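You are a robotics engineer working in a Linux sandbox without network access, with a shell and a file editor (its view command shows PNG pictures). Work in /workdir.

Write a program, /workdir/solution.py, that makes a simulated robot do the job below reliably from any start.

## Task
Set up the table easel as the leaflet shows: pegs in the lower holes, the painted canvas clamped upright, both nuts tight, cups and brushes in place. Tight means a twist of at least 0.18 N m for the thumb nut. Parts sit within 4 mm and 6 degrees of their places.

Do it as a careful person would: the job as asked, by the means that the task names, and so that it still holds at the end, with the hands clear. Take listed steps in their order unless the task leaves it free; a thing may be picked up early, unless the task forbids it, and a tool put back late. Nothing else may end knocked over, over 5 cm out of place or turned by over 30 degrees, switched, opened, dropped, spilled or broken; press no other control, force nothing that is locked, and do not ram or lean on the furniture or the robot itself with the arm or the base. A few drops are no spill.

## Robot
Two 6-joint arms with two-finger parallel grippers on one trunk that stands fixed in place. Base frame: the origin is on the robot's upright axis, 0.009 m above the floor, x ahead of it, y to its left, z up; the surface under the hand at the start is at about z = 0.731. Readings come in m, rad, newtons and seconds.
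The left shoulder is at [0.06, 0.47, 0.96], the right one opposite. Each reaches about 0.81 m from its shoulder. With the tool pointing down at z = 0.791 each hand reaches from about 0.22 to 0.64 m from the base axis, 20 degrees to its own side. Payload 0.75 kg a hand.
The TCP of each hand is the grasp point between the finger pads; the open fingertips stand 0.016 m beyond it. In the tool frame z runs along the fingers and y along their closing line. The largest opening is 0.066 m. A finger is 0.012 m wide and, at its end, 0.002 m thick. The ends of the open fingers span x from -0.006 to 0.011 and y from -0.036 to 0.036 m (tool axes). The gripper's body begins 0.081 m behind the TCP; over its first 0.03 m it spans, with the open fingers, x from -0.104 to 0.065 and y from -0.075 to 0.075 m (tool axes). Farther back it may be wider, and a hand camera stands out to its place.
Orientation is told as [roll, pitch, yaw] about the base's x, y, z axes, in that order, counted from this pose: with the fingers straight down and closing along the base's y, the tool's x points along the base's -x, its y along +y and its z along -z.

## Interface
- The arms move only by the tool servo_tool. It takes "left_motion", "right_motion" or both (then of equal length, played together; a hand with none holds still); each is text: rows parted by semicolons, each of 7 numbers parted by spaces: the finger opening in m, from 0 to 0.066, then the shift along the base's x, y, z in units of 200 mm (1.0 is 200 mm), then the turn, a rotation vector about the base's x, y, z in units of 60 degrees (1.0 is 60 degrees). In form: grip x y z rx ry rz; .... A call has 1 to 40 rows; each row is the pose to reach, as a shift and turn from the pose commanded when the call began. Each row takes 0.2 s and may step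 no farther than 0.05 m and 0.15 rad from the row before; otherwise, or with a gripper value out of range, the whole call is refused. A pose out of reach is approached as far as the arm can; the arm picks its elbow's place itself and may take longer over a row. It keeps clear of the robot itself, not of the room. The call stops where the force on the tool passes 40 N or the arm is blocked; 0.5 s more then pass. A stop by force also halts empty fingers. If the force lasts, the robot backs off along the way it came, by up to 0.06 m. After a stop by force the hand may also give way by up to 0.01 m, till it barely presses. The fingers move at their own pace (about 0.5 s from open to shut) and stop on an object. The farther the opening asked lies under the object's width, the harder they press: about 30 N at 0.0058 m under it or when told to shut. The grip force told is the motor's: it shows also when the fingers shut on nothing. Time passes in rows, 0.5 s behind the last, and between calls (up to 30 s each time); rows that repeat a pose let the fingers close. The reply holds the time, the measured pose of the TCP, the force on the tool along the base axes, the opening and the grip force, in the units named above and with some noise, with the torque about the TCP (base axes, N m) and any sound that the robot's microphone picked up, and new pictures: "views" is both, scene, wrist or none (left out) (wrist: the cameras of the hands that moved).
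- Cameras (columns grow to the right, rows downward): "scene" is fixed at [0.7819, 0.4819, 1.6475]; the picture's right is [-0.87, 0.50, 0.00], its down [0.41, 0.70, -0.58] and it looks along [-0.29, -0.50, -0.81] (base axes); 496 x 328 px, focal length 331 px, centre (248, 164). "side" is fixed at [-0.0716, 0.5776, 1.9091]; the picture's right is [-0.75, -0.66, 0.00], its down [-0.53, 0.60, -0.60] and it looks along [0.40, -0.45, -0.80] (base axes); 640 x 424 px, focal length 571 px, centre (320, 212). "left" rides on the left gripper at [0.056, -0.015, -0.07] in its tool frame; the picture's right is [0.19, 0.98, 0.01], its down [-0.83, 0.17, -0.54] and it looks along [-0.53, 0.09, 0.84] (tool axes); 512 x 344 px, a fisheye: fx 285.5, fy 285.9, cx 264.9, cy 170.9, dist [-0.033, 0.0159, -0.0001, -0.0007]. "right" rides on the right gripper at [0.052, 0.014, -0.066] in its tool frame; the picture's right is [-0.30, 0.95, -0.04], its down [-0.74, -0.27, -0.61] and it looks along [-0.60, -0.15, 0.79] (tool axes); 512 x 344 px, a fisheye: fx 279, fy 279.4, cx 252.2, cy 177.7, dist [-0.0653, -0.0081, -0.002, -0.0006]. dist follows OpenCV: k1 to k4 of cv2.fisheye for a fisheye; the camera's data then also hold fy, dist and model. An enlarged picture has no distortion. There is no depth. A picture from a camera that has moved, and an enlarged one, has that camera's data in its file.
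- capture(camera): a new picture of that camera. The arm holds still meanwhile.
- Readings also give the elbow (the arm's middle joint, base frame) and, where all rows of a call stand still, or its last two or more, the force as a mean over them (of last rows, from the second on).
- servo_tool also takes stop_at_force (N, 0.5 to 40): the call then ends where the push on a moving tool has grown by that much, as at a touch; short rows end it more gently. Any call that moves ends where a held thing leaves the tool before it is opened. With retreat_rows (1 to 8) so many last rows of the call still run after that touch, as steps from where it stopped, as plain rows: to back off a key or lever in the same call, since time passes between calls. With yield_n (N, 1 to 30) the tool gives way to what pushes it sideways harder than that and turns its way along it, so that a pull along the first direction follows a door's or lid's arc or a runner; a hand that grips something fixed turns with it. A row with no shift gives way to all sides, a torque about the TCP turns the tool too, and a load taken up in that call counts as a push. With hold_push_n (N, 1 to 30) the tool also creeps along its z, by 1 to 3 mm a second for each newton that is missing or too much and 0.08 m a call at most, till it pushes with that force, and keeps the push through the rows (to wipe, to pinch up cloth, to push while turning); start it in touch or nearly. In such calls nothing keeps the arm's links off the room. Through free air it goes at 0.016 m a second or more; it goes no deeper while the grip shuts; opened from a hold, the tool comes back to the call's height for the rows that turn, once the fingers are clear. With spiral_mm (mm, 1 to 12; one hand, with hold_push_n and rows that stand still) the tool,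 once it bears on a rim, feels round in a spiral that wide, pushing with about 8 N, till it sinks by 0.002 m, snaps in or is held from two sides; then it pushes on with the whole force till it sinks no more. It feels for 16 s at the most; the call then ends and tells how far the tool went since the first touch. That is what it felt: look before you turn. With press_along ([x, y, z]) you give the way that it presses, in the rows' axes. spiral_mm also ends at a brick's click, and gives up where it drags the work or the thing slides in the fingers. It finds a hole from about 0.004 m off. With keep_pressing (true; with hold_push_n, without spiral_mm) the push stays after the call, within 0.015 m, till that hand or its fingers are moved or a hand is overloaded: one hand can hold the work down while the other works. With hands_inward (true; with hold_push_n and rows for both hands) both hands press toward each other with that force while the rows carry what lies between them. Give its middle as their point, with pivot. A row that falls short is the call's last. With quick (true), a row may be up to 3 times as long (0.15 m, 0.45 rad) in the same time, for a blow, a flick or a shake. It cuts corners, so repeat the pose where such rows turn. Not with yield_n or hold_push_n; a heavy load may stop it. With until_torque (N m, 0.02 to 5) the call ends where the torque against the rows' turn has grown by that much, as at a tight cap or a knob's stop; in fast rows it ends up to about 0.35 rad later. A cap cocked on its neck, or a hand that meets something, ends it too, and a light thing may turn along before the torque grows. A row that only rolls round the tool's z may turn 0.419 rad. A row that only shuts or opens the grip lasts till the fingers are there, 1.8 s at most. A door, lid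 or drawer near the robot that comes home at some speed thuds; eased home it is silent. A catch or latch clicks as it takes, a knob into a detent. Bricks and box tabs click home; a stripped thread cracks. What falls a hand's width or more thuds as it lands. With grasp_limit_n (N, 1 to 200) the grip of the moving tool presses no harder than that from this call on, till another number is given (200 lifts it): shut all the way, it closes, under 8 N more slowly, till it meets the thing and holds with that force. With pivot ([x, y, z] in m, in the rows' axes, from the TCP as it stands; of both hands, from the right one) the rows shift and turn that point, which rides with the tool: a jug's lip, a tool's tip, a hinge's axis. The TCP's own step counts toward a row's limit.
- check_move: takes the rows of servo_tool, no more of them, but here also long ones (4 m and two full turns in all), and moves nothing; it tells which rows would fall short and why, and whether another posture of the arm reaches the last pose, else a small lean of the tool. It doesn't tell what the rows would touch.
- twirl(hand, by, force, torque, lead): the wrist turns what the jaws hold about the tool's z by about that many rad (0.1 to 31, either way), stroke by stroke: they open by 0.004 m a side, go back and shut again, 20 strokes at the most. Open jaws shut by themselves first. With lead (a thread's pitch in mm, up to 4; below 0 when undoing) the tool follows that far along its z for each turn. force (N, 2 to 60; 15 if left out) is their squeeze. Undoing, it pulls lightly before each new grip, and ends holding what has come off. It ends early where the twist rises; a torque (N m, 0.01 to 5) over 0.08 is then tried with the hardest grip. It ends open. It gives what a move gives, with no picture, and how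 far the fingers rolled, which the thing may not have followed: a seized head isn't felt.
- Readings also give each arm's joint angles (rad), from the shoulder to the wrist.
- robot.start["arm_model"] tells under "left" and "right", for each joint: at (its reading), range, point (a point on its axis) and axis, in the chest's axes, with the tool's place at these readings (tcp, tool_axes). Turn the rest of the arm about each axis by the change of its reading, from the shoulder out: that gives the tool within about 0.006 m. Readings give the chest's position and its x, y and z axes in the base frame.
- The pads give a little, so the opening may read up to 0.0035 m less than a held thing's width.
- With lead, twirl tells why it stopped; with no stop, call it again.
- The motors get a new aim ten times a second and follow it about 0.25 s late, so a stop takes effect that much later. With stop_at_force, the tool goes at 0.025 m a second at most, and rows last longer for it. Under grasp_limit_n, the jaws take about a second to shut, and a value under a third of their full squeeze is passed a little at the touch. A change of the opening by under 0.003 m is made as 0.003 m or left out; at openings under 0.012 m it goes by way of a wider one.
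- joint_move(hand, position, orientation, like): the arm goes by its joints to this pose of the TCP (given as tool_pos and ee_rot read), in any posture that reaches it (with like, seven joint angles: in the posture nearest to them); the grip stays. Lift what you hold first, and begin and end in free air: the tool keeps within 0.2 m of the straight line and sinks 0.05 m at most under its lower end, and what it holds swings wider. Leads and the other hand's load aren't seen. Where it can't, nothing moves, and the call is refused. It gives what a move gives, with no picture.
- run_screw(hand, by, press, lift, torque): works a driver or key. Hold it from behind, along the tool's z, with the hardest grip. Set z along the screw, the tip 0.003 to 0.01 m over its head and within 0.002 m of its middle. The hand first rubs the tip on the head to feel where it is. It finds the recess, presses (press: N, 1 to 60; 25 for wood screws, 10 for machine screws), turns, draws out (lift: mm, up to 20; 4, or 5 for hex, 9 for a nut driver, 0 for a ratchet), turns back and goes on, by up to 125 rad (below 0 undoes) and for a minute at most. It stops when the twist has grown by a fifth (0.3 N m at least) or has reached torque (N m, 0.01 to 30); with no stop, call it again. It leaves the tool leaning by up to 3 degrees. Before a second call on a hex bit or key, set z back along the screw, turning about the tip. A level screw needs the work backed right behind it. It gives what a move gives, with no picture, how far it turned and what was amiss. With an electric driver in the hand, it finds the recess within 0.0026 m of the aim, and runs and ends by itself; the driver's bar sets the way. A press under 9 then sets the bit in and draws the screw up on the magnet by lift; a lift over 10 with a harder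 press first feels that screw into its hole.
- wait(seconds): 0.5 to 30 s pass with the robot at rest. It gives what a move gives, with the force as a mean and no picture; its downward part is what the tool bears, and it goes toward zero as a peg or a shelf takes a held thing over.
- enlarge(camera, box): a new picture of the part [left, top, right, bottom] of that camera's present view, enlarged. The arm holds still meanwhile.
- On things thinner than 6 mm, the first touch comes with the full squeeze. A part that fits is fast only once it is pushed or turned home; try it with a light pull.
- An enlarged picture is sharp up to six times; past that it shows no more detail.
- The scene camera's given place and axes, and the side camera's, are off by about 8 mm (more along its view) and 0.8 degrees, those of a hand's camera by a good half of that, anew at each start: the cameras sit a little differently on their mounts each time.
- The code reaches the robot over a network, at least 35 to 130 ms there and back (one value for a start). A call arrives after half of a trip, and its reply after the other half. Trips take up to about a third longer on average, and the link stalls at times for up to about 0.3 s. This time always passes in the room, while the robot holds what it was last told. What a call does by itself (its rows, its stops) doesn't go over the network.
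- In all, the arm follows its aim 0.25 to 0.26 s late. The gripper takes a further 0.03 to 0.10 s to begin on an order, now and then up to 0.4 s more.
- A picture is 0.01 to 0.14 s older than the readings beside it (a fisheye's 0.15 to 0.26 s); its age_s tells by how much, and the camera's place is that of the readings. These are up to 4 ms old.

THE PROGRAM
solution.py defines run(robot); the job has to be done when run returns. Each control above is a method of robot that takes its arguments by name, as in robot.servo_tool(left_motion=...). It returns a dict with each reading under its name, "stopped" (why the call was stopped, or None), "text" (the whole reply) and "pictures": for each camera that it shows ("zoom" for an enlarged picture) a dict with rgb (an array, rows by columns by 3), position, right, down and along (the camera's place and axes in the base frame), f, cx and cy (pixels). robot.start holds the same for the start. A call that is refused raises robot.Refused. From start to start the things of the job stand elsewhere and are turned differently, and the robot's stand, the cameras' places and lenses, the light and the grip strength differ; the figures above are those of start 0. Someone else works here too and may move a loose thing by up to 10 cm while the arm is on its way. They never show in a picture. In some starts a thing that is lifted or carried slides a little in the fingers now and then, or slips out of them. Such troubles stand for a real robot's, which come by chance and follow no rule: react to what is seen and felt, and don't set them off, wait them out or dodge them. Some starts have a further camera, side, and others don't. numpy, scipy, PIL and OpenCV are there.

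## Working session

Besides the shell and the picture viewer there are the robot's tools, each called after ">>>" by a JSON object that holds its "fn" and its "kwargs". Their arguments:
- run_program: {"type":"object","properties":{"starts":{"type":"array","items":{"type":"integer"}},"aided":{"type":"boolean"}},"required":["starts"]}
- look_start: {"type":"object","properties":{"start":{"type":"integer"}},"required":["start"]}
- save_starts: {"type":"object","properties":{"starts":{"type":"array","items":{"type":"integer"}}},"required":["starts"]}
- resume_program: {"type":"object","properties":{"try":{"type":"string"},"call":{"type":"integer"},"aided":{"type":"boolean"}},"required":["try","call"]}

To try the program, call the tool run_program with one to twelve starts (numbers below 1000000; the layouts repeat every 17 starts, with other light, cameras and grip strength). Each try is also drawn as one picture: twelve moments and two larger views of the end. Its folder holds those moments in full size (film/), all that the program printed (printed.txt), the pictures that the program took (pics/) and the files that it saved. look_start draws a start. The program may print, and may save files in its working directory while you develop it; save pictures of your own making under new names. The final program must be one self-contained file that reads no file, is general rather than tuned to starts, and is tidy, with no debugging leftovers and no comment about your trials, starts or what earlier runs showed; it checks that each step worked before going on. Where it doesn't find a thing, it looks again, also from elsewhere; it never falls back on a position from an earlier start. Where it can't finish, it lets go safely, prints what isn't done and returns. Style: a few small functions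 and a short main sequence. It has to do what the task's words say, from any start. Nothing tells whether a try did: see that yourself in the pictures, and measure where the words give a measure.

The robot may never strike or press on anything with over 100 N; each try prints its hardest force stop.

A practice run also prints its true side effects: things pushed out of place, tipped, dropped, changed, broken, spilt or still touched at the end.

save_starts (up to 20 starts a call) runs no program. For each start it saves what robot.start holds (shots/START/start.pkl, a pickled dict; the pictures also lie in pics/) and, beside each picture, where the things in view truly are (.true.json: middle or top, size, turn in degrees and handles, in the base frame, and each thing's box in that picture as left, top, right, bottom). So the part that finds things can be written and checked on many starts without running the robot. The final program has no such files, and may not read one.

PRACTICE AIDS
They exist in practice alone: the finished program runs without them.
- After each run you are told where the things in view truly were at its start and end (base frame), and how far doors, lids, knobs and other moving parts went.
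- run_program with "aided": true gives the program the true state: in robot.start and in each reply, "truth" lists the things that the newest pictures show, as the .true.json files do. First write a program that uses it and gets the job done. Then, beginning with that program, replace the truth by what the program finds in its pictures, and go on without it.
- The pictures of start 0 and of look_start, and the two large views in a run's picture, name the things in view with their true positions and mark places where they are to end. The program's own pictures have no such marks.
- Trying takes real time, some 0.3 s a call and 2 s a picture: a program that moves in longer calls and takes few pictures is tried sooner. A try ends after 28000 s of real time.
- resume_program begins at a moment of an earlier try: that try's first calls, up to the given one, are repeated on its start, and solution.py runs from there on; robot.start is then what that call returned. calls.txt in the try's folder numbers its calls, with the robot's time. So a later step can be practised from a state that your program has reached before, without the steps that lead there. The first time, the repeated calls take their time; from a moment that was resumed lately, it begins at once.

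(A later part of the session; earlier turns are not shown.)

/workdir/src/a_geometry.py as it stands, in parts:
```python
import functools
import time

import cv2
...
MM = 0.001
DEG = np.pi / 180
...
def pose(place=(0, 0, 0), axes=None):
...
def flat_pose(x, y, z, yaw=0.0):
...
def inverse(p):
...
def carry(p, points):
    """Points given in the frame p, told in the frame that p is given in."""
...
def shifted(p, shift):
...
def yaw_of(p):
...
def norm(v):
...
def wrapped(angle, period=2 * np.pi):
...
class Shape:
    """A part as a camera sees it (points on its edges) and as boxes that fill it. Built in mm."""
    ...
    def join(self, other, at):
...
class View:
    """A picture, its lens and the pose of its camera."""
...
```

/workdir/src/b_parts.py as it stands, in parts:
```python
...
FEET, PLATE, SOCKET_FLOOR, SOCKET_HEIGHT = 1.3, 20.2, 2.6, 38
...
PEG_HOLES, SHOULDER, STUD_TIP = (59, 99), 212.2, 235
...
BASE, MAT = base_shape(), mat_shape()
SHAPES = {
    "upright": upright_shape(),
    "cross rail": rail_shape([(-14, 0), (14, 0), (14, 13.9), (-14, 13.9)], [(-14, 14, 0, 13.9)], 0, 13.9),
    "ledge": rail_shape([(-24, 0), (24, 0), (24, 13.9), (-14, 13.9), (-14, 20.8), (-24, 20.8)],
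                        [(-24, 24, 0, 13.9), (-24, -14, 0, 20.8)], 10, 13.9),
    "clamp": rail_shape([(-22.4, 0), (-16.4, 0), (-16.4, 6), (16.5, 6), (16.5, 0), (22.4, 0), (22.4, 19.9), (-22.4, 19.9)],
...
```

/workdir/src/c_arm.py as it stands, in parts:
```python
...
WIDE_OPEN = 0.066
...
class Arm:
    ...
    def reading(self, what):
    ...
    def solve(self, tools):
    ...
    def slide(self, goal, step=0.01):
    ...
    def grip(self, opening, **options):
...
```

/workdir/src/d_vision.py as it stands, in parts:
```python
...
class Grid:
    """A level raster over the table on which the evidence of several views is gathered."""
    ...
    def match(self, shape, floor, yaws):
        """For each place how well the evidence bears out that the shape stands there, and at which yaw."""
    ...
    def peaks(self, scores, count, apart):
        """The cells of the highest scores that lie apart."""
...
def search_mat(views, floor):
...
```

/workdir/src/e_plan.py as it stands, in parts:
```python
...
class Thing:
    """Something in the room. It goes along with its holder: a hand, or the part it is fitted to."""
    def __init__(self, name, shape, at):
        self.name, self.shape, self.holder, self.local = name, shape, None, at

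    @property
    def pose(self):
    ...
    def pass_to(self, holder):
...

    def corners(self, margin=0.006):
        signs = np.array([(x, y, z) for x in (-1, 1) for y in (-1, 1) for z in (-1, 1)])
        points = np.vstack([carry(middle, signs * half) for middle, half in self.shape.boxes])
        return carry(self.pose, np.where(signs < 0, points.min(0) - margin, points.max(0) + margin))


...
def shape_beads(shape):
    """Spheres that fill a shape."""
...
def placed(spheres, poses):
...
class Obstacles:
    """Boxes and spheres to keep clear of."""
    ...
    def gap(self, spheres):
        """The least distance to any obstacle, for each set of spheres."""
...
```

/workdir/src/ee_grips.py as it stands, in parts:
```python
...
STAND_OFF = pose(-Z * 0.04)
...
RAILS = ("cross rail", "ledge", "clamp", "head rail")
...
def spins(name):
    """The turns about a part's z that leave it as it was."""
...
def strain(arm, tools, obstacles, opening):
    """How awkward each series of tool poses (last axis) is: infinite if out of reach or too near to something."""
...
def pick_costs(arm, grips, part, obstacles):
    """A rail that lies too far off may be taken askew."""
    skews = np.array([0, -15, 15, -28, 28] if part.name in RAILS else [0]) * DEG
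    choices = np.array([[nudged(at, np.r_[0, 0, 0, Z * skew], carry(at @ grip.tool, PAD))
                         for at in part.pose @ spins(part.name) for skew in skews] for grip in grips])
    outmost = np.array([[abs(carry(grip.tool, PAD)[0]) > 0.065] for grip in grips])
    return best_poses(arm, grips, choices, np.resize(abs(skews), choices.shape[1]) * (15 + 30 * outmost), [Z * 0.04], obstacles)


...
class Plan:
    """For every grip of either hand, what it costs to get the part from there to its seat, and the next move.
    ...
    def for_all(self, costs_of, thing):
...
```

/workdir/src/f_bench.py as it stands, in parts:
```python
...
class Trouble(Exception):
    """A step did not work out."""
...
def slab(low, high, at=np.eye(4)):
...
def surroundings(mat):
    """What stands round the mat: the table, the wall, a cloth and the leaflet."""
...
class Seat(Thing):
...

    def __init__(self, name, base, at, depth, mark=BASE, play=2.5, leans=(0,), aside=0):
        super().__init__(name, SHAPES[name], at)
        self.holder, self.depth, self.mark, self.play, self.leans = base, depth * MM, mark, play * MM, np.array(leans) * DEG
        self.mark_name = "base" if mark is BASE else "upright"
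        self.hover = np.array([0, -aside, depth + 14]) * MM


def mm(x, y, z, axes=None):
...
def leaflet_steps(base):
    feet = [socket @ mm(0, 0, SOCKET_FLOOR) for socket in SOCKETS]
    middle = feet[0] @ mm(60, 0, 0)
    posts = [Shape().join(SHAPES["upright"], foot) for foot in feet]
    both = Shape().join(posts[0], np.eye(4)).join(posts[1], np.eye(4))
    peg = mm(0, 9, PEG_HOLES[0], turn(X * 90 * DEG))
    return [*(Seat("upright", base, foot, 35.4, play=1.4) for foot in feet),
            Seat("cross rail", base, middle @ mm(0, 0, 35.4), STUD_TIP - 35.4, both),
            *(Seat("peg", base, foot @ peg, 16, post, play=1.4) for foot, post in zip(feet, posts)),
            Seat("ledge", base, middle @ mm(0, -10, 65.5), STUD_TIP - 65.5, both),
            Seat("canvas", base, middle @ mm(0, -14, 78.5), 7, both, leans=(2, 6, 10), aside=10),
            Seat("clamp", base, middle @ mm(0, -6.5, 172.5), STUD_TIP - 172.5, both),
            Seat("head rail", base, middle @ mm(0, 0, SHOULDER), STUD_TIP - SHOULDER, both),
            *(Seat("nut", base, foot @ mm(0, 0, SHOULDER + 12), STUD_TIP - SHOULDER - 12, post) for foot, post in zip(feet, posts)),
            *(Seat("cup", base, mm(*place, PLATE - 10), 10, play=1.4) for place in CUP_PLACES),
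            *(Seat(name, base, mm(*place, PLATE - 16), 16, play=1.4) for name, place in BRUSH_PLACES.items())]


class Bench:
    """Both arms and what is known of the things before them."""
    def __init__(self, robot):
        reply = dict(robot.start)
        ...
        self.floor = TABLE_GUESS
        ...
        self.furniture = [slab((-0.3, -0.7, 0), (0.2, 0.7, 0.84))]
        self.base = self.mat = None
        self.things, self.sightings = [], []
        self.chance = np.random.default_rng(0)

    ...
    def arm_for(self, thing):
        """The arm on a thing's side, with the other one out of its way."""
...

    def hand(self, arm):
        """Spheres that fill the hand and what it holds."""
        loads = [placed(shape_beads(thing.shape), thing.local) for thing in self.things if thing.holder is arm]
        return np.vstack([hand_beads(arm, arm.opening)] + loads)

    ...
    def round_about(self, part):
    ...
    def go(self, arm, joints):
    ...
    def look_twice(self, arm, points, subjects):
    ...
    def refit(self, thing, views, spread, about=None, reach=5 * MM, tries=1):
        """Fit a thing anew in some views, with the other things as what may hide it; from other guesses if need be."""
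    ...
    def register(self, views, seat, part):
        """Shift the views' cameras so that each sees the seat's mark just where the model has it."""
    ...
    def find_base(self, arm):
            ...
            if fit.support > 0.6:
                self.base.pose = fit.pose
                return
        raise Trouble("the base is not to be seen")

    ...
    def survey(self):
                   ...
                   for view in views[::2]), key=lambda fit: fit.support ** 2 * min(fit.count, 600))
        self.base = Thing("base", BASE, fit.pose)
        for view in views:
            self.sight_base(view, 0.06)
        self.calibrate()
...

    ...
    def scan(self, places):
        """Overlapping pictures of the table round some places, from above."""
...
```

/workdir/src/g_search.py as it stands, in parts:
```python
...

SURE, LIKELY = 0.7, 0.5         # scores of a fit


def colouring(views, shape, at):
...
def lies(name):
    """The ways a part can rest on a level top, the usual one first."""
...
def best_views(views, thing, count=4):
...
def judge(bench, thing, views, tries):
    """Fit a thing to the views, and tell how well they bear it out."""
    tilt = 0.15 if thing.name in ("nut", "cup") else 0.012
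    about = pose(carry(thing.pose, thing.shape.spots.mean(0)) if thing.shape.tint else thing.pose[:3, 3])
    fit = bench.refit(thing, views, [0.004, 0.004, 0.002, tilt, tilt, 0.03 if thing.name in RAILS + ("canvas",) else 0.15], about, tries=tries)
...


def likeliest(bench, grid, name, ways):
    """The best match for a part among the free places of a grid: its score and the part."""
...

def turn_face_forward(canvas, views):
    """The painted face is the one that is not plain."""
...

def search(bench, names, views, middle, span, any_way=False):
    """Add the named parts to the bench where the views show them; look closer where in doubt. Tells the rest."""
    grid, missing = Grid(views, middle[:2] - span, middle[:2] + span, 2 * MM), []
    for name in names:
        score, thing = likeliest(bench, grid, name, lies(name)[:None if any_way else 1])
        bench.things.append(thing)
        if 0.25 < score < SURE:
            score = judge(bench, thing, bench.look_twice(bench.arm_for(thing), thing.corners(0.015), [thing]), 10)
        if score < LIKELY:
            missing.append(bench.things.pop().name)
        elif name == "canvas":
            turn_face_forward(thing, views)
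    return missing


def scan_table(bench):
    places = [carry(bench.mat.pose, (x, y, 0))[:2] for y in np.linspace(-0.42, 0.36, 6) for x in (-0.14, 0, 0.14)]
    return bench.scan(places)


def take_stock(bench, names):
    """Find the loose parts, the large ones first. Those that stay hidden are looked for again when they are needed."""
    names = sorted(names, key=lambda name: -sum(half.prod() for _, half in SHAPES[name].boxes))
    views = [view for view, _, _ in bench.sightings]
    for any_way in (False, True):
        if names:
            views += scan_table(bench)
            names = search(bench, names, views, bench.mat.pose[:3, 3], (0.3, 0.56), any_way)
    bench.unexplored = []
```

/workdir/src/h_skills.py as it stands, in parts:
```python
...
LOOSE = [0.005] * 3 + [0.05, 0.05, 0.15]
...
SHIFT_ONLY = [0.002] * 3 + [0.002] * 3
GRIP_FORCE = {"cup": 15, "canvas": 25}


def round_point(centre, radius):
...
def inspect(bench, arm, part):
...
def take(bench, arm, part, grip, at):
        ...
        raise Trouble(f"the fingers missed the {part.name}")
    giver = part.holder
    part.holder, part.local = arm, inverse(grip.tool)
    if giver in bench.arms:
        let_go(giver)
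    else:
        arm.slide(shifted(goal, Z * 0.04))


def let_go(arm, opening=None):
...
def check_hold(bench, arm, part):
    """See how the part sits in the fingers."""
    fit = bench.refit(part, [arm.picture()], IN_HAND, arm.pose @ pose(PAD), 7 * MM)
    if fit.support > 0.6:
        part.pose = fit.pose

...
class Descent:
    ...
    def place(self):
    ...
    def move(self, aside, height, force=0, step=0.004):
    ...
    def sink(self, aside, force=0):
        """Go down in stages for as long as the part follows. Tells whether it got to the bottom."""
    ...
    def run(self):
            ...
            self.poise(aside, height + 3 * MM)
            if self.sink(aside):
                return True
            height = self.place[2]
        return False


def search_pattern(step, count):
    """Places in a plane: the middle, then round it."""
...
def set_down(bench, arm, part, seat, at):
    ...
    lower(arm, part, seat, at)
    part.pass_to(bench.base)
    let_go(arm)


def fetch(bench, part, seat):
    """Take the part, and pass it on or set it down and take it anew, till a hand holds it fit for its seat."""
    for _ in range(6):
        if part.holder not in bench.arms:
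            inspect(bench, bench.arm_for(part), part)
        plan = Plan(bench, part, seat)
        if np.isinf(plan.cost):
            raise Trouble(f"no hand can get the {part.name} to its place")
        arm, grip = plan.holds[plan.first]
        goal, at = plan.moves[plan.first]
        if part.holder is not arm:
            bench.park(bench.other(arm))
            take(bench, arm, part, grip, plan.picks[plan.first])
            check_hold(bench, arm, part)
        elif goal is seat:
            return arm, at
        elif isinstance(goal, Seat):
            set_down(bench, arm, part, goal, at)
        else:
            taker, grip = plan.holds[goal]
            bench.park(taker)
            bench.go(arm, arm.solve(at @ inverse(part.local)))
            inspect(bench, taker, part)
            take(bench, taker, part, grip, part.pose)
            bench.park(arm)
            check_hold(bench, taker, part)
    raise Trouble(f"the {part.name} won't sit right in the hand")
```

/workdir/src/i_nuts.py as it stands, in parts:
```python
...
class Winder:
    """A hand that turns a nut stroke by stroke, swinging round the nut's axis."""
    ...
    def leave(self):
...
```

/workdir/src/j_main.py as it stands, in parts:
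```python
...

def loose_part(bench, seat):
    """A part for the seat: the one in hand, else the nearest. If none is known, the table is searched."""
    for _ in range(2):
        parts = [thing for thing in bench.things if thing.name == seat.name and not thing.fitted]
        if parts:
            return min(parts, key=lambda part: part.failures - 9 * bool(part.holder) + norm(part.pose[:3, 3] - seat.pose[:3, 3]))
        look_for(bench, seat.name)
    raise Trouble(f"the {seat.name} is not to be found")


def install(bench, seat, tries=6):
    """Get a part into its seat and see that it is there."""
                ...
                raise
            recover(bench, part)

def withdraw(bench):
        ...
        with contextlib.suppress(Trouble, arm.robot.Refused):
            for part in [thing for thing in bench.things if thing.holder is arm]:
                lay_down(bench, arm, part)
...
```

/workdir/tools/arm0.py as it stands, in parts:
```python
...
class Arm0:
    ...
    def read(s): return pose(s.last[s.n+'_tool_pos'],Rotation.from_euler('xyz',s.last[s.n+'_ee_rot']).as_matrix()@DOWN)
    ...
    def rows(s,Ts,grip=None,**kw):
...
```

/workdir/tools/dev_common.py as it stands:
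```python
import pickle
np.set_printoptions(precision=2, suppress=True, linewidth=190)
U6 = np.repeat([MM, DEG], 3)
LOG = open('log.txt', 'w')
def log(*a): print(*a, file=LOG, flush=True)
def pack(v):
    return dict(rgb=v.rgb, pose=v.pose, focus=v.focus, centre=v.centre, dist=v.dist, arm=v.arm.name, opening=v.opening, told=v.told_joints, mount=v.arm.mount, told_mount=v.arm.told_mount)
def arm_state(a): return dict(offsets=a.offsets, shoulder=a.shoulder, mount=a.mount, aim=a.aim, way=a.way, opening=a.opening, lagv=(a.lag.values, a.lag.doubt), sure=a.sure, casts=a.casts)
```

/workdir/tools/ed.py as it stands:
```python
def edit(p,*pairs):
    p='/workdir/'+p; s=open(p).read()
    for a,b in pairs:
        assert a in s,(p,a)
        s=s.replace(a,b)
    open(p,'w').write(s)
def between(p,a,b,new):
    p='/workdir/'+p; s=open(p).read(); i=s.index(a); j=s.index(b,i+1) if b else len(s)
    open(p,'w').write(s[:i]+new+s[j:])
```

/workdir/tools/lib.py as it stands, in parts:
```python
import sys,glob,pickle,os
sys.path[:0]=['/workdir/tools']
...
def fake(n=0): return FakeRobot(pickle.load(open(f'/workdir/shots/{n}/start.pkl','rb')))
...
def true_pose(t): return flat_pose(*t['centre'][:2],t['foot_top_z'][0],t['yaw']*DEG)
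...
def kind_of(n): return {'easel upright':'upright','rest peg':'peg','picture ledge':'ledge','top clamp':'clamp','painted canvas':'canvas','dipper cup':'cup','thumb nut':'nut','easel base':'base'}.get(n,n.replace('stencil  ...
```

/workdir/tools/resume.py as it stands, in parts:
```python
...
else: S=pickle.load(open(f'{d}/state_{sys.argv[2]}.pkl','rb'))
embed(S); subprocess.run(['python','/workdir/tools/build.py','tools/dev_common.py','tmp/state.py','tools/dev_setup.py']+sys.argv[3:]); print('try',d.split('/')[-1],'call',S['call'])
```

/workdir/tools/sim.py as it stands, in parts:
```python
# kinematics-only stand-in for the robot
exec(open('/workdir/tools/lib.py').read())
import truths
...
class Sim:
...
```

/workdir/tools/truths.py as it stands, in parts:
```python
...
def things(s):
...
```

```bash
cd /workdir && python - <<'E'
import sys; sys.path.insert(0,'tools')
from ed import *
edit('src/a_geometry.py',('import functools\nimport time\n','import contextlib\nimport functools\n'))
edit('tools/lib.py',('import sys,glob,pickle,os','import sys,glob,pickle,os,time'))
edit('tools/dev_common.py',('import pickle\n','import pickle, time\n'))
edit('src/e_plan.py',('''        self.name, self.shape, self.holder, self.local = name, shape, None, at
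''','''        self.name, self.shape, self.holder, self.local = name, shape, None, at
        self.seat, self.fitted, self.failures = None, False, 0
'''),('''    def corners(self, margin=0.006):''','''    def way_out(self):
        """The shift that lifts it clear of where it rests."""
        return carry(self.seat.pose, self.seat.hover) - self.pose[:3, 3] if self.seat else Z * 0.04

    def corners(self, margin=0.006):'''))
edit('src/ee_grips.py',('(15 + 30 * outmost), [Z * 0.04], obstacles)','(15 + 30 * outmost), [part.way_out()], obstacles)'))
edit('src/f_bench.py',('''        self.hover = np.array([0, -aside, depth + 14]) * MM
''','''        self.seat, self.hover = self, np.array([0, -aside, depth + 14]) * MM
'''),('        self.base = self.mat = None\n        self.things, self.sightings = [], []','        self.base, self.mat = Thing("base", BASE, np.eye(4)), None\n        self.things, self.sightings, self.last_seen = [], [], {}'),
('        self.base = Thing("base", BASE, fit.pose)\n','        self.base.pose = fit.pose\n'),
('''    def hand(self, arm):''','''    def loads(self, arm):
        return [thing for thing in self.things if thing.holder is arm]

    def lose(self, part):
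        self.last_seen[part.name] = part.pose[:3, 3]
        self.things.remove(part)

    def hand(self, arm):'''),
('''        loads = [placed(shape_beads(thing.shape), thing.local) for thing in self.things if thing.holder is arm]
''','''        loads = [placed(shape_beads(thing.shape), thing.local) for thing in self.loads(arm)]
'''))
between('src/g_search.py','def likeliest','def turn_face','''def likeliest(bench, grid, name, any_way=False):
    """The best match for a part among the free places of a grid: its score and the part."""
    found = []
    for floor in (bench.floor, bench.floor + (FEET + PLATE) * MM)[:1 + any_way]:
        places = np.insert(grid.places, [2, 2], [floor + 0.011, 0], 2)[..., None, :]
        free = Obstacles(bench.things + bench.furniture[1:]).gap(places) > 4 * MM
        free &= Obstacles([bench.base] + bench.furniture).gap(places - (0, 0, 0.02, 0)) < 2 * MM
        for lie in lies(name)[:None if any_way else 1] * int(free.any()):
            lying = Shape().join(SHAPES[name], lie)
            period = 360 / len(spins(name)) if abs(lie[2, 2]) > 0.9 else 360
            scores, yaws = grid.match(lying, floor, np.arange(0, period, min(15, 0.3 / norm(lying.rows[:, :2]).max())) * DEG)
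            for cell in grid.peaks(scores * free, 3 - any_way, 0.02):
                for spin in {"ledge": (0, 180), "clamp": (0, 180), "upright": (0, 45, 90, 135)}.get(name, (0,)):
                    thing = Thing(name, SHAPES[name], flat_pose(*grid.places[cell], floor, yaws[cell] + spin * DEG) @ lie)
                    found.append((judge(bench, thing, best_views(grid.views, thing), 1) + 0.3 * scores[cell], thing))
    thing = max(found, key=lambda entry: entry[0])[1]
    return judge(bench, thing, best_views(grid.views, thing), 10), thing


''')
between('src/g_search.py','def search(',None,'''def search(bench, names, views, middle, span, any_way=False):
    """Add the named parts to the bench where the views show them; look closer where in doubt. Tells the rest."""
    grid, missing = Grid(views, middle[:2] - span, middle[:2] + span, 2 * MM), []
    for name in names:
        score, thing = likeliest(bench, grid, name, any_way)
        bench.things.append(thing)
        if 0.25 < score < SURE:
            score = judge(bench, thing, bench.look_twice(bench.arm_for(thing), thing.corners(0.015), [thing]), 10)
        if score < LIKELY:
            missing.append(bench.things.pop().name)
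        elif name == "canvas":
            turn_face_forward(thing, views)
    return missing


def scan_table(bench):
    places = [carry(bench.mat.pose, (x, y, 0))[:2] for y in np.linspace(-0.42, 0.36, 6) for x in (-0.14, 0, 0.14)]
    return bench.scan(places)


def peer_behind(bench):
    """Pictures of the table behind the canvas, which hides it from the front."""
    views = []
    for canvas in [thing for thing in bench.things if thing.name == "canvas" and not thing.holder]:
        for x in (-0.05, 0.05):
            patch = slab((-0.04, -0.04, 0), (0.04, 0.04, 0.02), shifted(canvas.pose @ pose(X * x), X * 0.05))
            views += bench.look_twice(bench.arm_for(patch), patch.corners(0), [])
    return views


def take_stock(bench, names):
    """Find the loose parts, the large ones first. Those that stay hidden are looked for again when they are needed."""
    names = sorted(names, key=lambda name: -sum(half.prod() for _, half in SHAPES[name].boxes))
    views = [view for view, _, _ in bench.sightings]
    for more_views in (scan_table, peer_behind, scan_table):
        if names:
            views += more_views(bench)
            names = search(bench, names, views, bench.mat.pose[:3, 3], TABLE_SPAN)
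    bench.unexplored = []


def look_for(bench, name):
    """Search for a part round the place where it was seen last, then all over the table."""
    if name in bench.last_seen:
        middle = bench.last_seen.pop(name)
        views = bench.scan([middle[:2] + step for step in search_pattern(0.08, 7)])
        if any(not search(bench, [name], views, middle, 0.24, any_way) for any_way in (False, True)):
            return
    views = scan_table(bench) + peer_behind(bench)
    if all(search(bench, [name], views, bench.mat.pose[:3, 3], TABLE_SPAN, any_way) for any_way in (False, True)):
        raise Trouble(f"the {name} is not to be found")


def locate(bench, part):
    """Make sure where a loose part lies."""
    for _ in range(2):
        known = part.pose
        if judge(bench, part, bench.look_twice(bench.arm_for(part), part.corners(0.012), [part]), 8) > LIKELY:
            return
        part.pose = known
    bench.lose(part)
    raise Trouble(f"the {part.name} has gone")
''')
edit('src/g_search.py',('# scores of a fit\n','# scores of a fit\nTABLE_SPAN = (0.3, 0.56)\n'),
('''    tilt = 0.15 if thing.name in ("nut", "cup") else 0.012
''','''    tilt = 0.15 if thing.name in ("nut", "cup") else 0.04 if thing.name in RAILS or thing.pose[2, 2] < 0.9 else 0.015
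'''))
edit('src/h_skills.py',('''    giver = part.holder
    part.holder, part.local = arm, inverse(grip.tool)
    if giver in bench.arms:
        let_go(giver)
    else:
        arm.slide(shifted(goal, Z * 0.04))
''','''    giver, way_out = part.holder, part.way_out()
    part.holder, part.local, part.seat = arm, inverse(grip.tool), None
    if giver in bench.arms:
        let_go(giver)
    else:
        arm.slide(shifted(goal, way_out))
'''),
('''    """See how the part sits in the fingers."""
''','''    """See how the part sits in the fingers."""
    if arm.reading("width") < EMPTY:
        raise Trouble(f"the {part.name} has slipped from the fingers")
'''),
('GRIP_FORCE = {"cup": 15, "canvas": 25}\n','GRIP_FORCE = {"cup": 15, "canvas": 25}\nEMPTY = 3 * MM                  # shut fingers that are nearer than this hold nothing\n'),
('''            if self.sink(aside):
                return True
            height = self.place[2]
        return False
''','''            for force in self.seat.forces:
                if self.sink(aside, force):
                    return True
                if self.place[2] > self.seat.depth - 1.5 * MM:
                    break
            height = self.place[2]
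        self.move((0, 0), self.seat.hover[2], step=0.01)
        return False
'''),
('''    part.pass_to(bench.base)
    let_go(arm)
''','''    part.pass_to(bench.base)
    part.seat = seat
    let_go(arm)


def misplacement(bench, arm, part, seat):
    """How far the part is seen to lie from its seat, in the seat's axes."""
    for _ in range(3):
        views = bench.look_twice(arm, part.corners(0.018), [part])
        bench.register(views, seat, part)
        fit = bench.refit(part, views, LOOSE, tries=8)
        if fit.support > 0.45:
            part.pose = fit.pose
            return carry(inverse(seat.pose), fit.pose[:3, 3])
    bench.lose(part)
    raise Trouble(f"the {part.name} has not stayed in its place")


def confirm(bench, arm, part, seat):
    if norm(misplacement(bench, arm, part, seat)) > 3.5 * MM or part.pose[:3, 2] @ seat.pose[:3, 2] < np.cos(6 * DEG):
        raise Trouble(f"the {part.name} does not sit right")
    part.local, part.fitted = seat.local, True


def lay_down(bench, arm, part):
    """Put a held part on a free spot of the mat."""
    spots = bench.chance.uniform(-1, 1, (600, 4)) * (0.15, 0.38, 0, np.pi) + (0, 0, 2 * MM, 0)
    choices = np.array([bench.mat.pose @ flat_pose(*spot) @ lie for lie in lies(part.name) for spot in spots])
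    obstacles, above = bench.round_about(part), pose(Z * 0.04)
    free = obstacles.gap(placed(shape_beads(part.shape), pose(Z * 0.012) @ choices)) > 8 * MM
    tools = choices @ inverse(part.local)
    costs = strain(arm, np.stack([above @ tools, tools, tools @ STAND_OFF], 1), obstacles, WIDE_OPEN)
    tool = tools[np.argmax(free & np.isfinite(costs))]
    bench.go(arm, arm.solve(above @ tool))
    arm.slide(tool)
    part.pass_to(None)
    let_go(arm)


def recover(bench):
    """After a mishap, take note of what the hands have lost."""
    for arm in bench.arms:
        if arm.reading("width") < EMPTY:
            for part in bench.loads(arm):
                bench.lose(part)
            arm.opening = WIDE_OPEN / 2
'''),
('''            inspect(bench, bench.arm_for(part), part)
        plan''','''            locate(bench, part)
        plan'''))
edit('src/f_bench.py',('mark=BASE, play=2.5, leans=(0,), aside=0):','mark=BASE, play=2.5, leans=(0,), aside=0, forces=(0, 10)):'),
('''        self.mark_name = "base" if mark is BASE else "upright"
''','''        self.mark_name, self.forces = "base" if mark is BASE else "upright", forces
'''),('foot, 35.4, play=1.4)','foot, 35.4, play=1.4, forces=(0, 12, 25))'),('16, post, play=1.4)','16, post, play=1.4, forces=(0,))'),
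('aside=10)','aside=10, forces=(0,))'),
('foot @ mm(0, 0, SHOULDER + 12), STUD_TIP - SHOULDER - 12, post) for','foot @ mm(0, 0, STUD_TIP - 4), 4, post, play=1.4, forces=(0,)) for'))
edit('src/j_main.py',('recover(bench, part)','recover(bench)'),('[thing for thing in bench.things if thing.holder is arm]','bench.loads(arm)'))
between('src/j_main.py','def loose_part','def install','''def loose_part(bench, seat):
    """A part for the seat: the one in hand, else the nearest. If none is known, it is searched for."""
    if all(thing.fitted for thing in bench.things if thing.name == seat.name):
        look_for(bench, seat.name)
    return min((thing for thing in bench.things if thing.name == seat.name and not thing.fitted),
               key=lambda part: part.failures - 9 * bool(part.holder) + norm(part.pose[:3, 3] - seat.pose[:3, 3]))


''')
E
cat >> tools/sim.py <<'E'
def locate(b, part): b.look_twice(b.arm_for(part), part.corners(0.012), [part])
def from_truth(n):
    R = Sim(n); b = Bench(R); tr = truths.things(n)
    base = next(t for t in tr if t['name'] == 'easel base'); b.floor = base['foot_top_z'][0]; b.base.pose = shifted(true_pose(base), Z * FEET * MM)
    m = [t for t in tr if 'board' in t['name']]
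    mat = flat_pose(*m[0]['centre'][:2], b.floor, wrapped(m[0]['yaw'] * DEG + np.pi / 2, np.pi)) if m else None
    if mat is None: return None
    b.mat = Thing('mat', MAT, mat); b.furniture = [b.mat] + b.furniture + surroundings(mat); b.unexplored = []
    b.things = [b.base] + [Thing(kind_of(t['name']), SHAPES[kind_of(t['name'])], true_pose(t)) for t in tr if kind_of(t['name']) in SHAPES]
    return b
E
cat > tmp/s3.py <<'E'
exec(open('/workdir/tools/sim.py').read())
import collections
for n in range(17):
    tr=truths.things(n); print(n,len(tr),sorted(collections.Counter([s.name for s in leaflet_steps(None)])-collections.Counter(kind_of(t['name']) for t in tr)),[(t['name'],t['centre'],t['yaw']) for t in tr if kind_of(t['name']) not in SHAPES and ('board' in t['name'] or 'base' in t['name'])])
E
python tmp/s3.py
```

```text
0 16 ['nut'] [('easel base', [0.469, -0.031, 0.768], -83.0)]
1 16 ['nut'] [('easel base', [0.466, -0.111, 0.777], -100.0)]
2 16 ['nut'] [('easel base', [0.408, 0.069, 0.767], -87.0)]
3 16 ['nut'] [('easel base', [0.416, -0.03, 0.783], -93.0)]
4 16 ['nut'] [('easel base', [0.417, 0.066, 0.782], -83.0)]
5 16 ['nut'] [('easel base', [0.369, -0.055, 0.774], -95.0)]
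6 16 ['nut'] [('easel base', [0.456, -0.051, 0.772], 78.0)]
7 16 ['nut'] [('easel base', [0.373, -0.008, 0.771], -87.0)]
8 16 ['nut'] [('easel base', [0.424, -0.158, 0.781], -72.0)]
9 16 ['nut'] [('easel base', [0.399, 0.024, 0.767], -77.0)]
10 16 ['nut'] [('easel base', [0.416, -0.008, 0.771], -88.0)]
11 16 ['nut'] [('easel base', [0.39, -0.057, 0.773], -87.0)]
12 16 ['nut'] [('easel base', [0.391, -0.045, 0.771], 107.0)]
13 16 ['nut'] [('easel base', [0.417, 0.055, 0.781], -87.0)]
14 16 ['nut'] [('easel base', [0.423, -0.11, 0.786], 97.0)]
15 16 ['nut'] [('easel base', [0.428, -0.025, 0.783], -77.0)]
16 16 ['nut'] [('easel base', [0.415, -0.043, 0.785], -84.0)]
```

```bash
cd /workdir && cat > tmp/mats.py <<'E'
exec(open('/workdir/tools/sim.py').read())
M={}
for n in range(17):
    S=fake(n).start; base=next(t for t in truths.things(n) if t['name']=='easel base')
    fs=[search_mat([View(S['pictures'][k])],base['foot_top_z'][0]) for k in ('scene','side') if k in S['pictures']]
    f=max(fs,key=lambda f:f.support); M[n]=f.pose; print(n,f.pose[:3,3]/MM,round(yaw_of(f.pose)/DEG),round(f.support,2),carry(inverse(f.pose),base['centre'])/MM)
pickle.dump(M,open('/workdir/tmp/mats.pkl','wb'))
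E
python tmp/mats.py
```

```text
0 [509.28 -21.1  737.  ] -5 0.78 [-39.37 -13.05  31.  ]
1 [ 506.31 -137.51  746.  ] -2 0.49 [-41.22  25.07  31.  ]
2 [446.96  64.97 736.  ] 4 0.68 [-38.57   6.79  31.  ]
3 [470.3   -3.52 751.  ] -4 0.82 [-52.32 -30.2   32.  ]
4 [465.26  43.6  751.  ] 6 0.72 [-45.75  27.15  31.  ]
5 [428.16 -72.91 743.  ] -5 0.69 [-60.39  13.18  31.  ]
6 [477.61 -13.16 740.  ] -4 0.63 [-18.92 -39.25  32.  ]
7 [434.8   16.05 740.  ] -2 0.71 [-60.83 -26.41  31.  ]
8 [ 442.03 -133.14  750.  ] -3 0.81 [-16.73 -25.75  31.  ]
9 [476.82  32.3  736.  ] 1 0.69 [-78.    -6.39  31.  ]
10 [467.18  -7.64 740.  ] 6 0.86 [-50.9    5.32  31.  ]
11 [454.92 -69.72 742.  ] -7 0.64 [-66.02   4.21  31.  ]
12 [490.7  -40.19 740.  ] 0 0.72 [-99.68  -5.22  31.  ]
13 [432.22 338.81 750.  ] 1 0.44 [ -22.03 -283.36   31.  ]
14 [419.5  -67.69 755.  ] 0 0.88 [  3.6 -42.3  31. ]
15 [464.66   2.49 751.  ] 5 0.7 [-39.09 -23.91  32.  ]
16 [464.97 -47.11 754.  ] -7 0.59 [-50.09  -2.15  31.  ]
```

```bash
cd /workdir && python - <<'E'
import sys; sys.path.insert(0,'tools')
from ed import *
between('tools/sim.py',"    m = [t for t in tr if 'board'","    b.mat = Thing","""    mat = pickle.load(open('/workdir/tmp/mats.pkl', 'rb'))[n] if n != 13 else flat_pose(.46, .05, b.floor, 0)
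""")
E
cat > tmp/s3.py <<'E'
exec(open('/workdir/tools/sim.py').read())
VERBOSE=len(sys.argv)==2
_pi=Plan.__init__; PL=[]
def pi(p,b,part,seat): _pi(p,b,part,seat); PL.append(p)
Plan.__init__=pi
for n in map(int,sys.argv[1:]):
    b=from_truth(n); t0=time.time(); out=[]
    for k,seat in enumerate(leaflet_steps(b.base)):
        if k==9: nut0=next(t for t in b.things if t.name=='nut').pose
        if k==10: b.things.append(Thing('nut',SHAPES['nut'],nut0))
        PL[:]=[]; part=loose_part(b,seat)
        try:
            part=install(b,seat,2); note=f'{PL[0].cost:.1f}'+'+'*(len(PL)-2)
            if seat.name=='nut': w=Winder(b,part,seat.pose@pose(-Z*THREAD)); w.leave(); note+=f'({w.arm.name[0]}{w.span}/{np.arccos(-w.tool[2,2])/DEG:.0f})'
        except Trouble as e:
            note=f'[{seat.name}: {e}]'; part.holder,part.local,part.fitted=b.base,seat.local,True
        out.append(note)
    print(n,' '.join(out),round(time.time()-t0),'s',b.arms[0].robot.n,flush=True)
E
export OMP_NUM_THREADS=1 OPENBLAS_NUM_THREADS=1; (python tmp/s3.py 0 1 2 3 4 5 6 7 > tmp/o1.txt 2>&1 &  python tmp/s3.py 8 9 10 11 12 13 14 15 16 > tmp/o2.txt 2>&1; wait); cat tmp/o1.txt tmp/o2.txt
```

```text
Still running in the background as job /tmp/bash_jobs.1000/94ed59360f42 (pid 10977).
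```

```bash
cd /workdir && sleep 120; cat tmp/o1.txt tmp/o2.txt
```

```text
0 [upright: the upright does not sit right] [upright: the upright does not sit right] [cross rail: the cross rail does not sit right] 1.9 1.7 [ledge: the ledge does not sit right] [canvas: the canvas does not sit right] [clamp: the clamp does not sit right] 9.2 [nut: the nut does not sit right] [nut: the nut does not sit right] 1.3 3.6++ 0.7 0.9 1.0 79 s 843
1 [upright: the upright does not sit right] [upright: the upright does not sit right] [cross rail: the cross rail does not sit right] 1.8 1.9 [ledge: the ledge does not sit right] [canvas: the canvas does not sit right] [clamp: the clamp does not sit right] 3.8+ [nut: the nut does not sit right] [nut: the nut does not sit right] 1.3 4.0++ 0.7 0.8 0.8 105 s 812
2 [upright: the upright does not sit right] [upright: the upright does not sit right] [cross rail: the cross rail does not sit right] 1.9 6.0++ [ledge: the ledge does not sit right] [canvas: the canvas does not sit right] [clamp: the clamp does not sit right] 0.7 [nut: the nut does not sit right] [nut: the nut does not sit right] 3.5++++ 3.4++ 0.8 0.8 0.9 88 s 885
3 [upright: the upright does not sit right] [upright: the upright does not sit right] [cross rail: the cross rail does not sit right] 1.8 1.7 [ledge: the ledge does not sit right] [canvas: the canvas does not sit right] [clamp: the clamp does not sit right] 1.4 [nut: the nut won't sit right in the hand] [nut: the nut does not sit right] 1.5 3.3++ 0.7 0.9 0.8 112 s 911
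4 [upright: the upright does not sit right] [upright: the upright does not sit right] [cross rail: the cross rail does not sit right] 1.9 1.9 [ledge: the ledge does not sit right] [canvas: the canvas does not sit right] [clamp: the clamp does not sit right] 1.0 [nut: the nut does not sit right] [nut: the nut won't sit right in the hand] 3.4++ 3.4++ 0.7 0.9 0.9 112 s 961
5 [upright: the upright does not sit right] [upright: the upright does not sit right] [cross rail: the cross rail does not sit right] 2.2 5.9++ [ledge: the ledge does not sit right] [canvas: the canvas does not sit right] [clamp: the clamp does not sit right] 9.1 [nut: the nut does not sit right] [nut: the nut does not sit right] 1.4 3.6++ 0.7 0.7 0.7 84 s 826
6 [upright: the upright does not sit right] [upright: the upright does not sit right] [cross rail: the cross rail does not sit right] [peg: no hand can get the peg to its place] [peg: no hand can get the peg to its place] [ledge: the ledge does not sit right] [canvas: the canvas does not sit right] [clamp: the clamp does not sit right] 1.8 [nut: the nut does not sit right] [nut: the nut does not sit right] 0.7 [cup: the cup does not sit right] 5.2+ 4.8+ 1.0 77 s 793
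8 [upright: the upright does not sit right] [upright: the upright does not sit right] [cross rail: the cross rail does not sit right] 1.9 [peg: no hand can get the peg to its place] [ledge: the ledge does not sit right] [canvas: the canvas does not sit right] [clamp: the clamp does not sit right] 1.3 [nut: the nut does not sit right] [nut: the nut does not sit right] 0.6++ 1.2 0.8 0.9 0.9 62 s 779
9 [upright: the upright does not sit right] [upright: the upright does not sit right] [cross rail: the cross rail does not sit right] 1.9 1.8 [ledge: the ledge does not sit right] [canvas: the canvas does not sit right] [clamp: the clamp does not sit right] 0.8 [nut: the nut does not sit right] [nut: the nut does not sit right] 1.0 3.6++ 0.8 0.8 0.9 74 s 816
10 [upright: the upright does not sit right] [upright: the upright does not sit right] [cross rail: the cross rail does not sit right] 2.1 1.7 [ledge: the ledge does not sit right] [canvas: the canvas does not sit right] [clamp: the clamp does not sit right] 0.9 [nut: no hand can get the nut to its place] [nut: no hand can get the nut to its place] 3.4++ 4.0++ 0.8 0.8 0.8 74 s 748
11 [upright: the upright does not sit right] [upright: the upright does not sit right] [cross rail: the cross rail does not sit right] 2.0 1.8 [ledge: the ledge does not sit right] [canvas: the canvas does not sit right] [clamp: the clamp does not sit right] 0.9 [nut: the nut does not sit right] [nut: the nut does not sit right] 1.3 3.6++++ 0.7 0.7 0.8 74 s 859
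12 [upright: the upright does not sit right] [upright: the upright does not sit right] [cross rail: the cross rail does not sit right] 3.2 6.6++ [ledge: the ledge does not sit right] [canvas: the canvas does not sit right] [clamp: the clamp does not sit right] 5.3 [nut: no hand can get the nut to its place] [nut: no hand can get the nut to its place] 0.7 0.7 4.7+ 1.4 0.9 104 s 737
13 [upright: the upright does not sit right] [upright: the upright does not sit right] [cross rail: the cross rail does not sit right] 1.8 1.8 [ledge: the ledge does not sit right] [canvas: the canvas does not sit right] [clamp: the clamp does not sit right] 0.9 [nut: no hand can get the nut to its place] [nut: no hand can get the nut to its place] 3.4++ 3.4++ 0.8 0.9 0.9 87 s 742
14 [upright: the upright does not sit right] [upright: the upright does not sit right] [cross rail: the cross rail does not sit right] 3.2 [peg: no hand can get the peg to its place] [ledge: the ledge does not sit right] [canvas: the canvas does not sit right] [clamp: the clamp does not sit right] 0.9 [nut: the nut does not sit right] [nut: the nut does not sit right] 0.6 0.5 1.5 1.1 0.8 74 s 749
15 [upright: the upright does not sit right] [upright: the upright does not sit right] [cross rail: the cross rail does not sit right] 1.8 1.7 [ledge: the ledge does not sit right] [canvas: no hand can get the canvas to its place] [clamp: the clamp does not sit right] 1.1 [nut: the nut does not sit right] [nut: the nut does not sit right] 1.1 4.1++ 0.9 0.9 0.9 101 s 792
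```

```bash
cd /workdir && kill -- -$(cat /tmp/bash_jobs.1000/94ed59360f42/pid) 2>/dev/null; cat >> tools/sim.py <<'E'
_lower = lower
def lower(arm, part, seat, at): _lower(arm, part, seat, at); arm.slide(at @ inverse(part.local))
def upto(n, k):
    b = from_truth(n); S = leaflet_steps(b.base)
    for j, seat in enumerate(S[:k + 1]):
        if j == 9: nut0 = next(t for t in b.things if t.name == 'nut').pose
        if j == 10: b.things.append(Thing('nut', SHAPES['nut'], nut0))
        part = loose_part(b, seat)
        if j < k: part.holder, part.local, part.fitted = b.base, seat.local, True
    return b, part, S[k]
E
cat > tmp/s4.py <<'E'
exec(open('/workdir/tools/sim.py').read())
VERBOSE=False
def ranges(v):
    return ' '.join(str(x) for x in sorted(set(v)))
for a in sys.argv[1:]:
    n,k=map(int,a.split(':')); b,part,seat=upto(n,k); p=Plan(b,part,seat)
    print(a,seat.name,round(p.cost,1),'part',part.pose[:3,3],'seat',seat.pose[:3,3],'near',[(t.name,round(Obstacles([t]).gap(np.r_[part.pose[:3,3]+Z*.01,0][None])/MM)) for t in b.things if t is not part and Obstacles([t]).gap(np.r_[part.pose[:3,3],0][None])<.06])
    pc=p.for_all(pick_costs,part)[0]; lc=p.for_all(place_costs,seat)[0]
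    for arm in b.arms:
        f=lambda c: ranges(round(np.arccos(-g.tool[2,2])/DEG)*(1 if g.tool[2,0]<=1e-6 else -1) for (A,g),x in zip(p.holds,c) if A is arm and np.isfinite(x))
        print('   ',arm.name,'pick',f(pc),'| place',f(lc))
E
python tmp/s4.py 10:9 10:10 12:9 12:10 13:9 13:10 3:9 4:10 6:3 6:4 14:3 14:4 12:3 12:4 8:4 16:4 15:6 0:12 2:11 0:8 5:8
```

```text
10:9 nut inf part [ 0.33 -0.33  0.73] seat [0.45 0.05 0.99] near []
    left pick  | place -120 -114 -108 -102 -96 -90 -84 -78 -72 -66 -60 -54 -48 -42 -36 -30 -24 -18 18 24 30 36 42 48 54 60 66 72 78 84 90 96 102 108 114 120 126
    right pick  | place -90 -84 -78 -72 -66 -60 -54 -48 -42 42 48 54 60 66 72 78 84 90
10:10 nut inf part [ 0.33 -0.33  0.73] seat [ 0.45 -0.07  0.99] near []
    left pick  | place -90 -84 -78 -72 -66 -60 -54 -48 -42 42 48 54 60 66 72 78 84 90
    right pick  | place -114 -108 -102 -96 -90 -84 -78 -72 -66 -60 -54 -48 -42 -36 -30 -24 -18 18 24 30 36 42 48 54 60 66 72 78 84 90 96 102 108 114
12:9 nut inf part [ 0.31 -0.33  0.73] seat [ 0.38 -0.11  0.99] near []
    left pick  | place -72 -66 -60 -54 -48 -42 -36 -30 30 36 42 48 54 60 66 72 78
    right pick  | place -120 -114 -108 -102 -96 -90 -84 -78 -72 -66 -60 -54 -48 -42 -36 -30 -24 -18 -12 -6 0 6 12 18 24 30 36 42 48 54 60 66 72 78 84 90 96 102 108 114 120
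12:10 nut inf part [ 0.31 -0.33  0.73] seat [0.34 0.   0.99] near []
    left pick  | place -114 -108 -102 -96 -90 -84 -78 -72 -66 -60 -54 -48 -42 -36 -30 -24 -18 -12 -6 6 12 18 24 30 36 42 48 54 60 66 72 78 84 90 96 102 108 114 120 126
    right pick  | place -108 -102 -96 -90 -84 -78 -72 -66 -60 -54 -48 -42 -36 -30 -24 -18 -12 -6 0 6 12 18 24 30 36 42 48 54 60 66 72 78 84 90 96 102 108
13:9 nut inf part [ 0.55 -0.18  0.75] seat [0.45 0.12 1.  ] near [('green brush', 41), ('yellow brush', 53)]
    left pick  | place -120 -114 -108 -102 -96 -90 -84 -78 -72 -66 -60 -54 -48 -42 -36 -30 -24 -18 -12 12 18 24 30 36 42 48 54 60 66 72 78 84 90 96 102 108 114 120 126
    right pick -6 6 | place -78 -72 -66 -60 -54 54 60 66 72 78 84
13:10 nut inf part [ 0.55 -0.18  0.75] seat [ 0.46 -0.    1.  ] near [('green brush', 41), ('yellow brush', 53)]
    left pick  | place -102 -96 -90 -84 -78 -72 -66 -60 -54 -48 -42 -36 -30 30 36 42 48 54 60 66 72 78 84 90 96 102 108
    right pick -6 6 | place -114 -108 -102 -96 -90 -84 -78 -72 -66 -60 -54 -48 -42 -36 -30 30 36 42 48 54 60 66 72 78 84 90 96 102 108 114 120
3:9 nut 3.7 part [ 0.41 -0.28  0.75] seat [0.45 0.03 1.  ] near [('cup', 44), ('blue brush', 57)]
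    left pick  | place -120 -114 -108 -102 -96 -90 -84 -78 -72 -66 -60 -54 -48 -42 -36 -30 -24 24 30 36 42 48 54 60 66 72 78 84 90 96 102 108 114 120
    right pick -30 -24 -18 -12 -6 0 6 12 18 24 30 | place -102 -90 -84 -78 -72 -66 -60 -54 -48 -42 -36 36 42 48 54 60 66 72 78 84 90 102
4:10 nut 4.7 part [ 0.57 -0.21  0.75] seat [0.46 0.01 1.  ] near []
    left pick  | place -102 -96 -90 -84 -78 -72 -66 -60 -54 -48 -42 -36 -30 30 36 42 48 54 60 66 72 78 84 90 96 102 108
    right pick -12 -6 0 6 12 | place -120 -114 -108 -102 -96 -90 -84 -78 -72 -66 -60 -54 -48 -42 -36 36 42 48 54 60 66 72 78 84 90 96 102 108 114 120
6:3 peg inf part [ 0.37 -0.22  0.74] seat [ 0.43 -0.11  0.82] near [('base', 38), ('cup', 39)]
    left pick  | place 
    right pick -48 -36 -24 -12 0 12 24 36 48 60 | place 
6:4 peg inf part [ 0.54 -0.26  0.74] seat [0.45 0.01 0.82] near [('green brush', 30), ('yellow brush', 37)]
    left pick  | place 
    right pick  | place 
14:3 peg 3.2 part [ 0.27 -0.34  0.76] seat [ 0.42 -0.17  0.84] near []
    left pick  | place 
    right pick -48 -36 -24 -12 0 12 24 36 48 | place -48 60
14:4 peg inf part [ 0.28 -0.42  0.76] seat [ 0.4  -0.05  0.84] near []
    left pick  | place 
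    right pick -48 -36 -24 -12 0 12 24 36 48 60 | place 
12:3 peg 3.2 part [ 0.32 -0.23  0.74] seat [ 0.4  -0.11  0.82] near [('base', 46)]
    left pick  | place 
    right pick -48 -36 -24 -12 0 12 24 36 48 60 | place 60
12:4 peg 6.6 part [ 0.47 -0.29  0.74] seat [0.36 0.01 0.82] near [('blue brush', 34), ('green brush', 33)]
    left pick  | place -48 -36 48
    right pick -48 -36 -24 12 24 36 48 60 | place 
8:4 peg inf part [ 0.5  -0.41  0.75] seat [ 0.46 -0.21  0.83] near [('blue brush', 26), ('yellow brush', 54)]
    left pick  | place 
    right pick  | place -48 -36 -24 -12 12 24 36 48 60
16:4 peg 1.8 part [ 0.26 -0.34  0.75] seat [ 0.44 -0.1   0.83] near []
    left pick  | place -48 -36 36 48
    right pick -48 -36 -24 -12 0 12 24 36 48 60 | place -48 -36 -24 -12 12 24 36 48 60
15:6 canvas inf part [ 0.64 -0.27  0.75] seat [ 0.42 -0.03  0.85] near [('cup', 49)]
    left pick  | place -40 -30 -20 20 30 40
    right pick  | place -40 -30 -20 -10 10 20 30 40
0:12 cup 3.6 part [ 0.5  -0.52  0.73] seat [0.49 0.09 0.75] near []
    left pick  | place -48 -36 -24 -12 36 48 60
    right pick -48 -36 -24 -12 0 12 24 36 48 | place 
2:11 cup 3.5 part [ 0.32 -0.28  0.74] seat [0.37 0.19 0.75] near [('cup', 37)]
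    left pick  | place -48 -36 -24 -12 24 36 48 60 72
    right pick -48 -36 -24 -12 0 12 24 36 48 60 | place 
0:8 head rail 9.2 part [0.66 0.22 0.74] seat [ 0.5  -0.03  0.97] near []
    left pick -48 -36 36 48 | place -96 -84 -72 -60 -48 -36 36 48 60 72 84 96
    right pick  | place -96 -84 -72 -60 -48 48 60 72 84 96
5:8 head rail 9.1 part [0.58 0.15 0.74] seat [ 0.4  -0.06  0.98] near []
    left pick -36 -24 24 36 48 | place -96 -84 -72 -60 -48 -36 -24 36 48 60 72 84 96
    right pick  | place -96 -84 -72 -60 -48 -36 -24 -12 0 12 24 36 48 60 72 84 96
```

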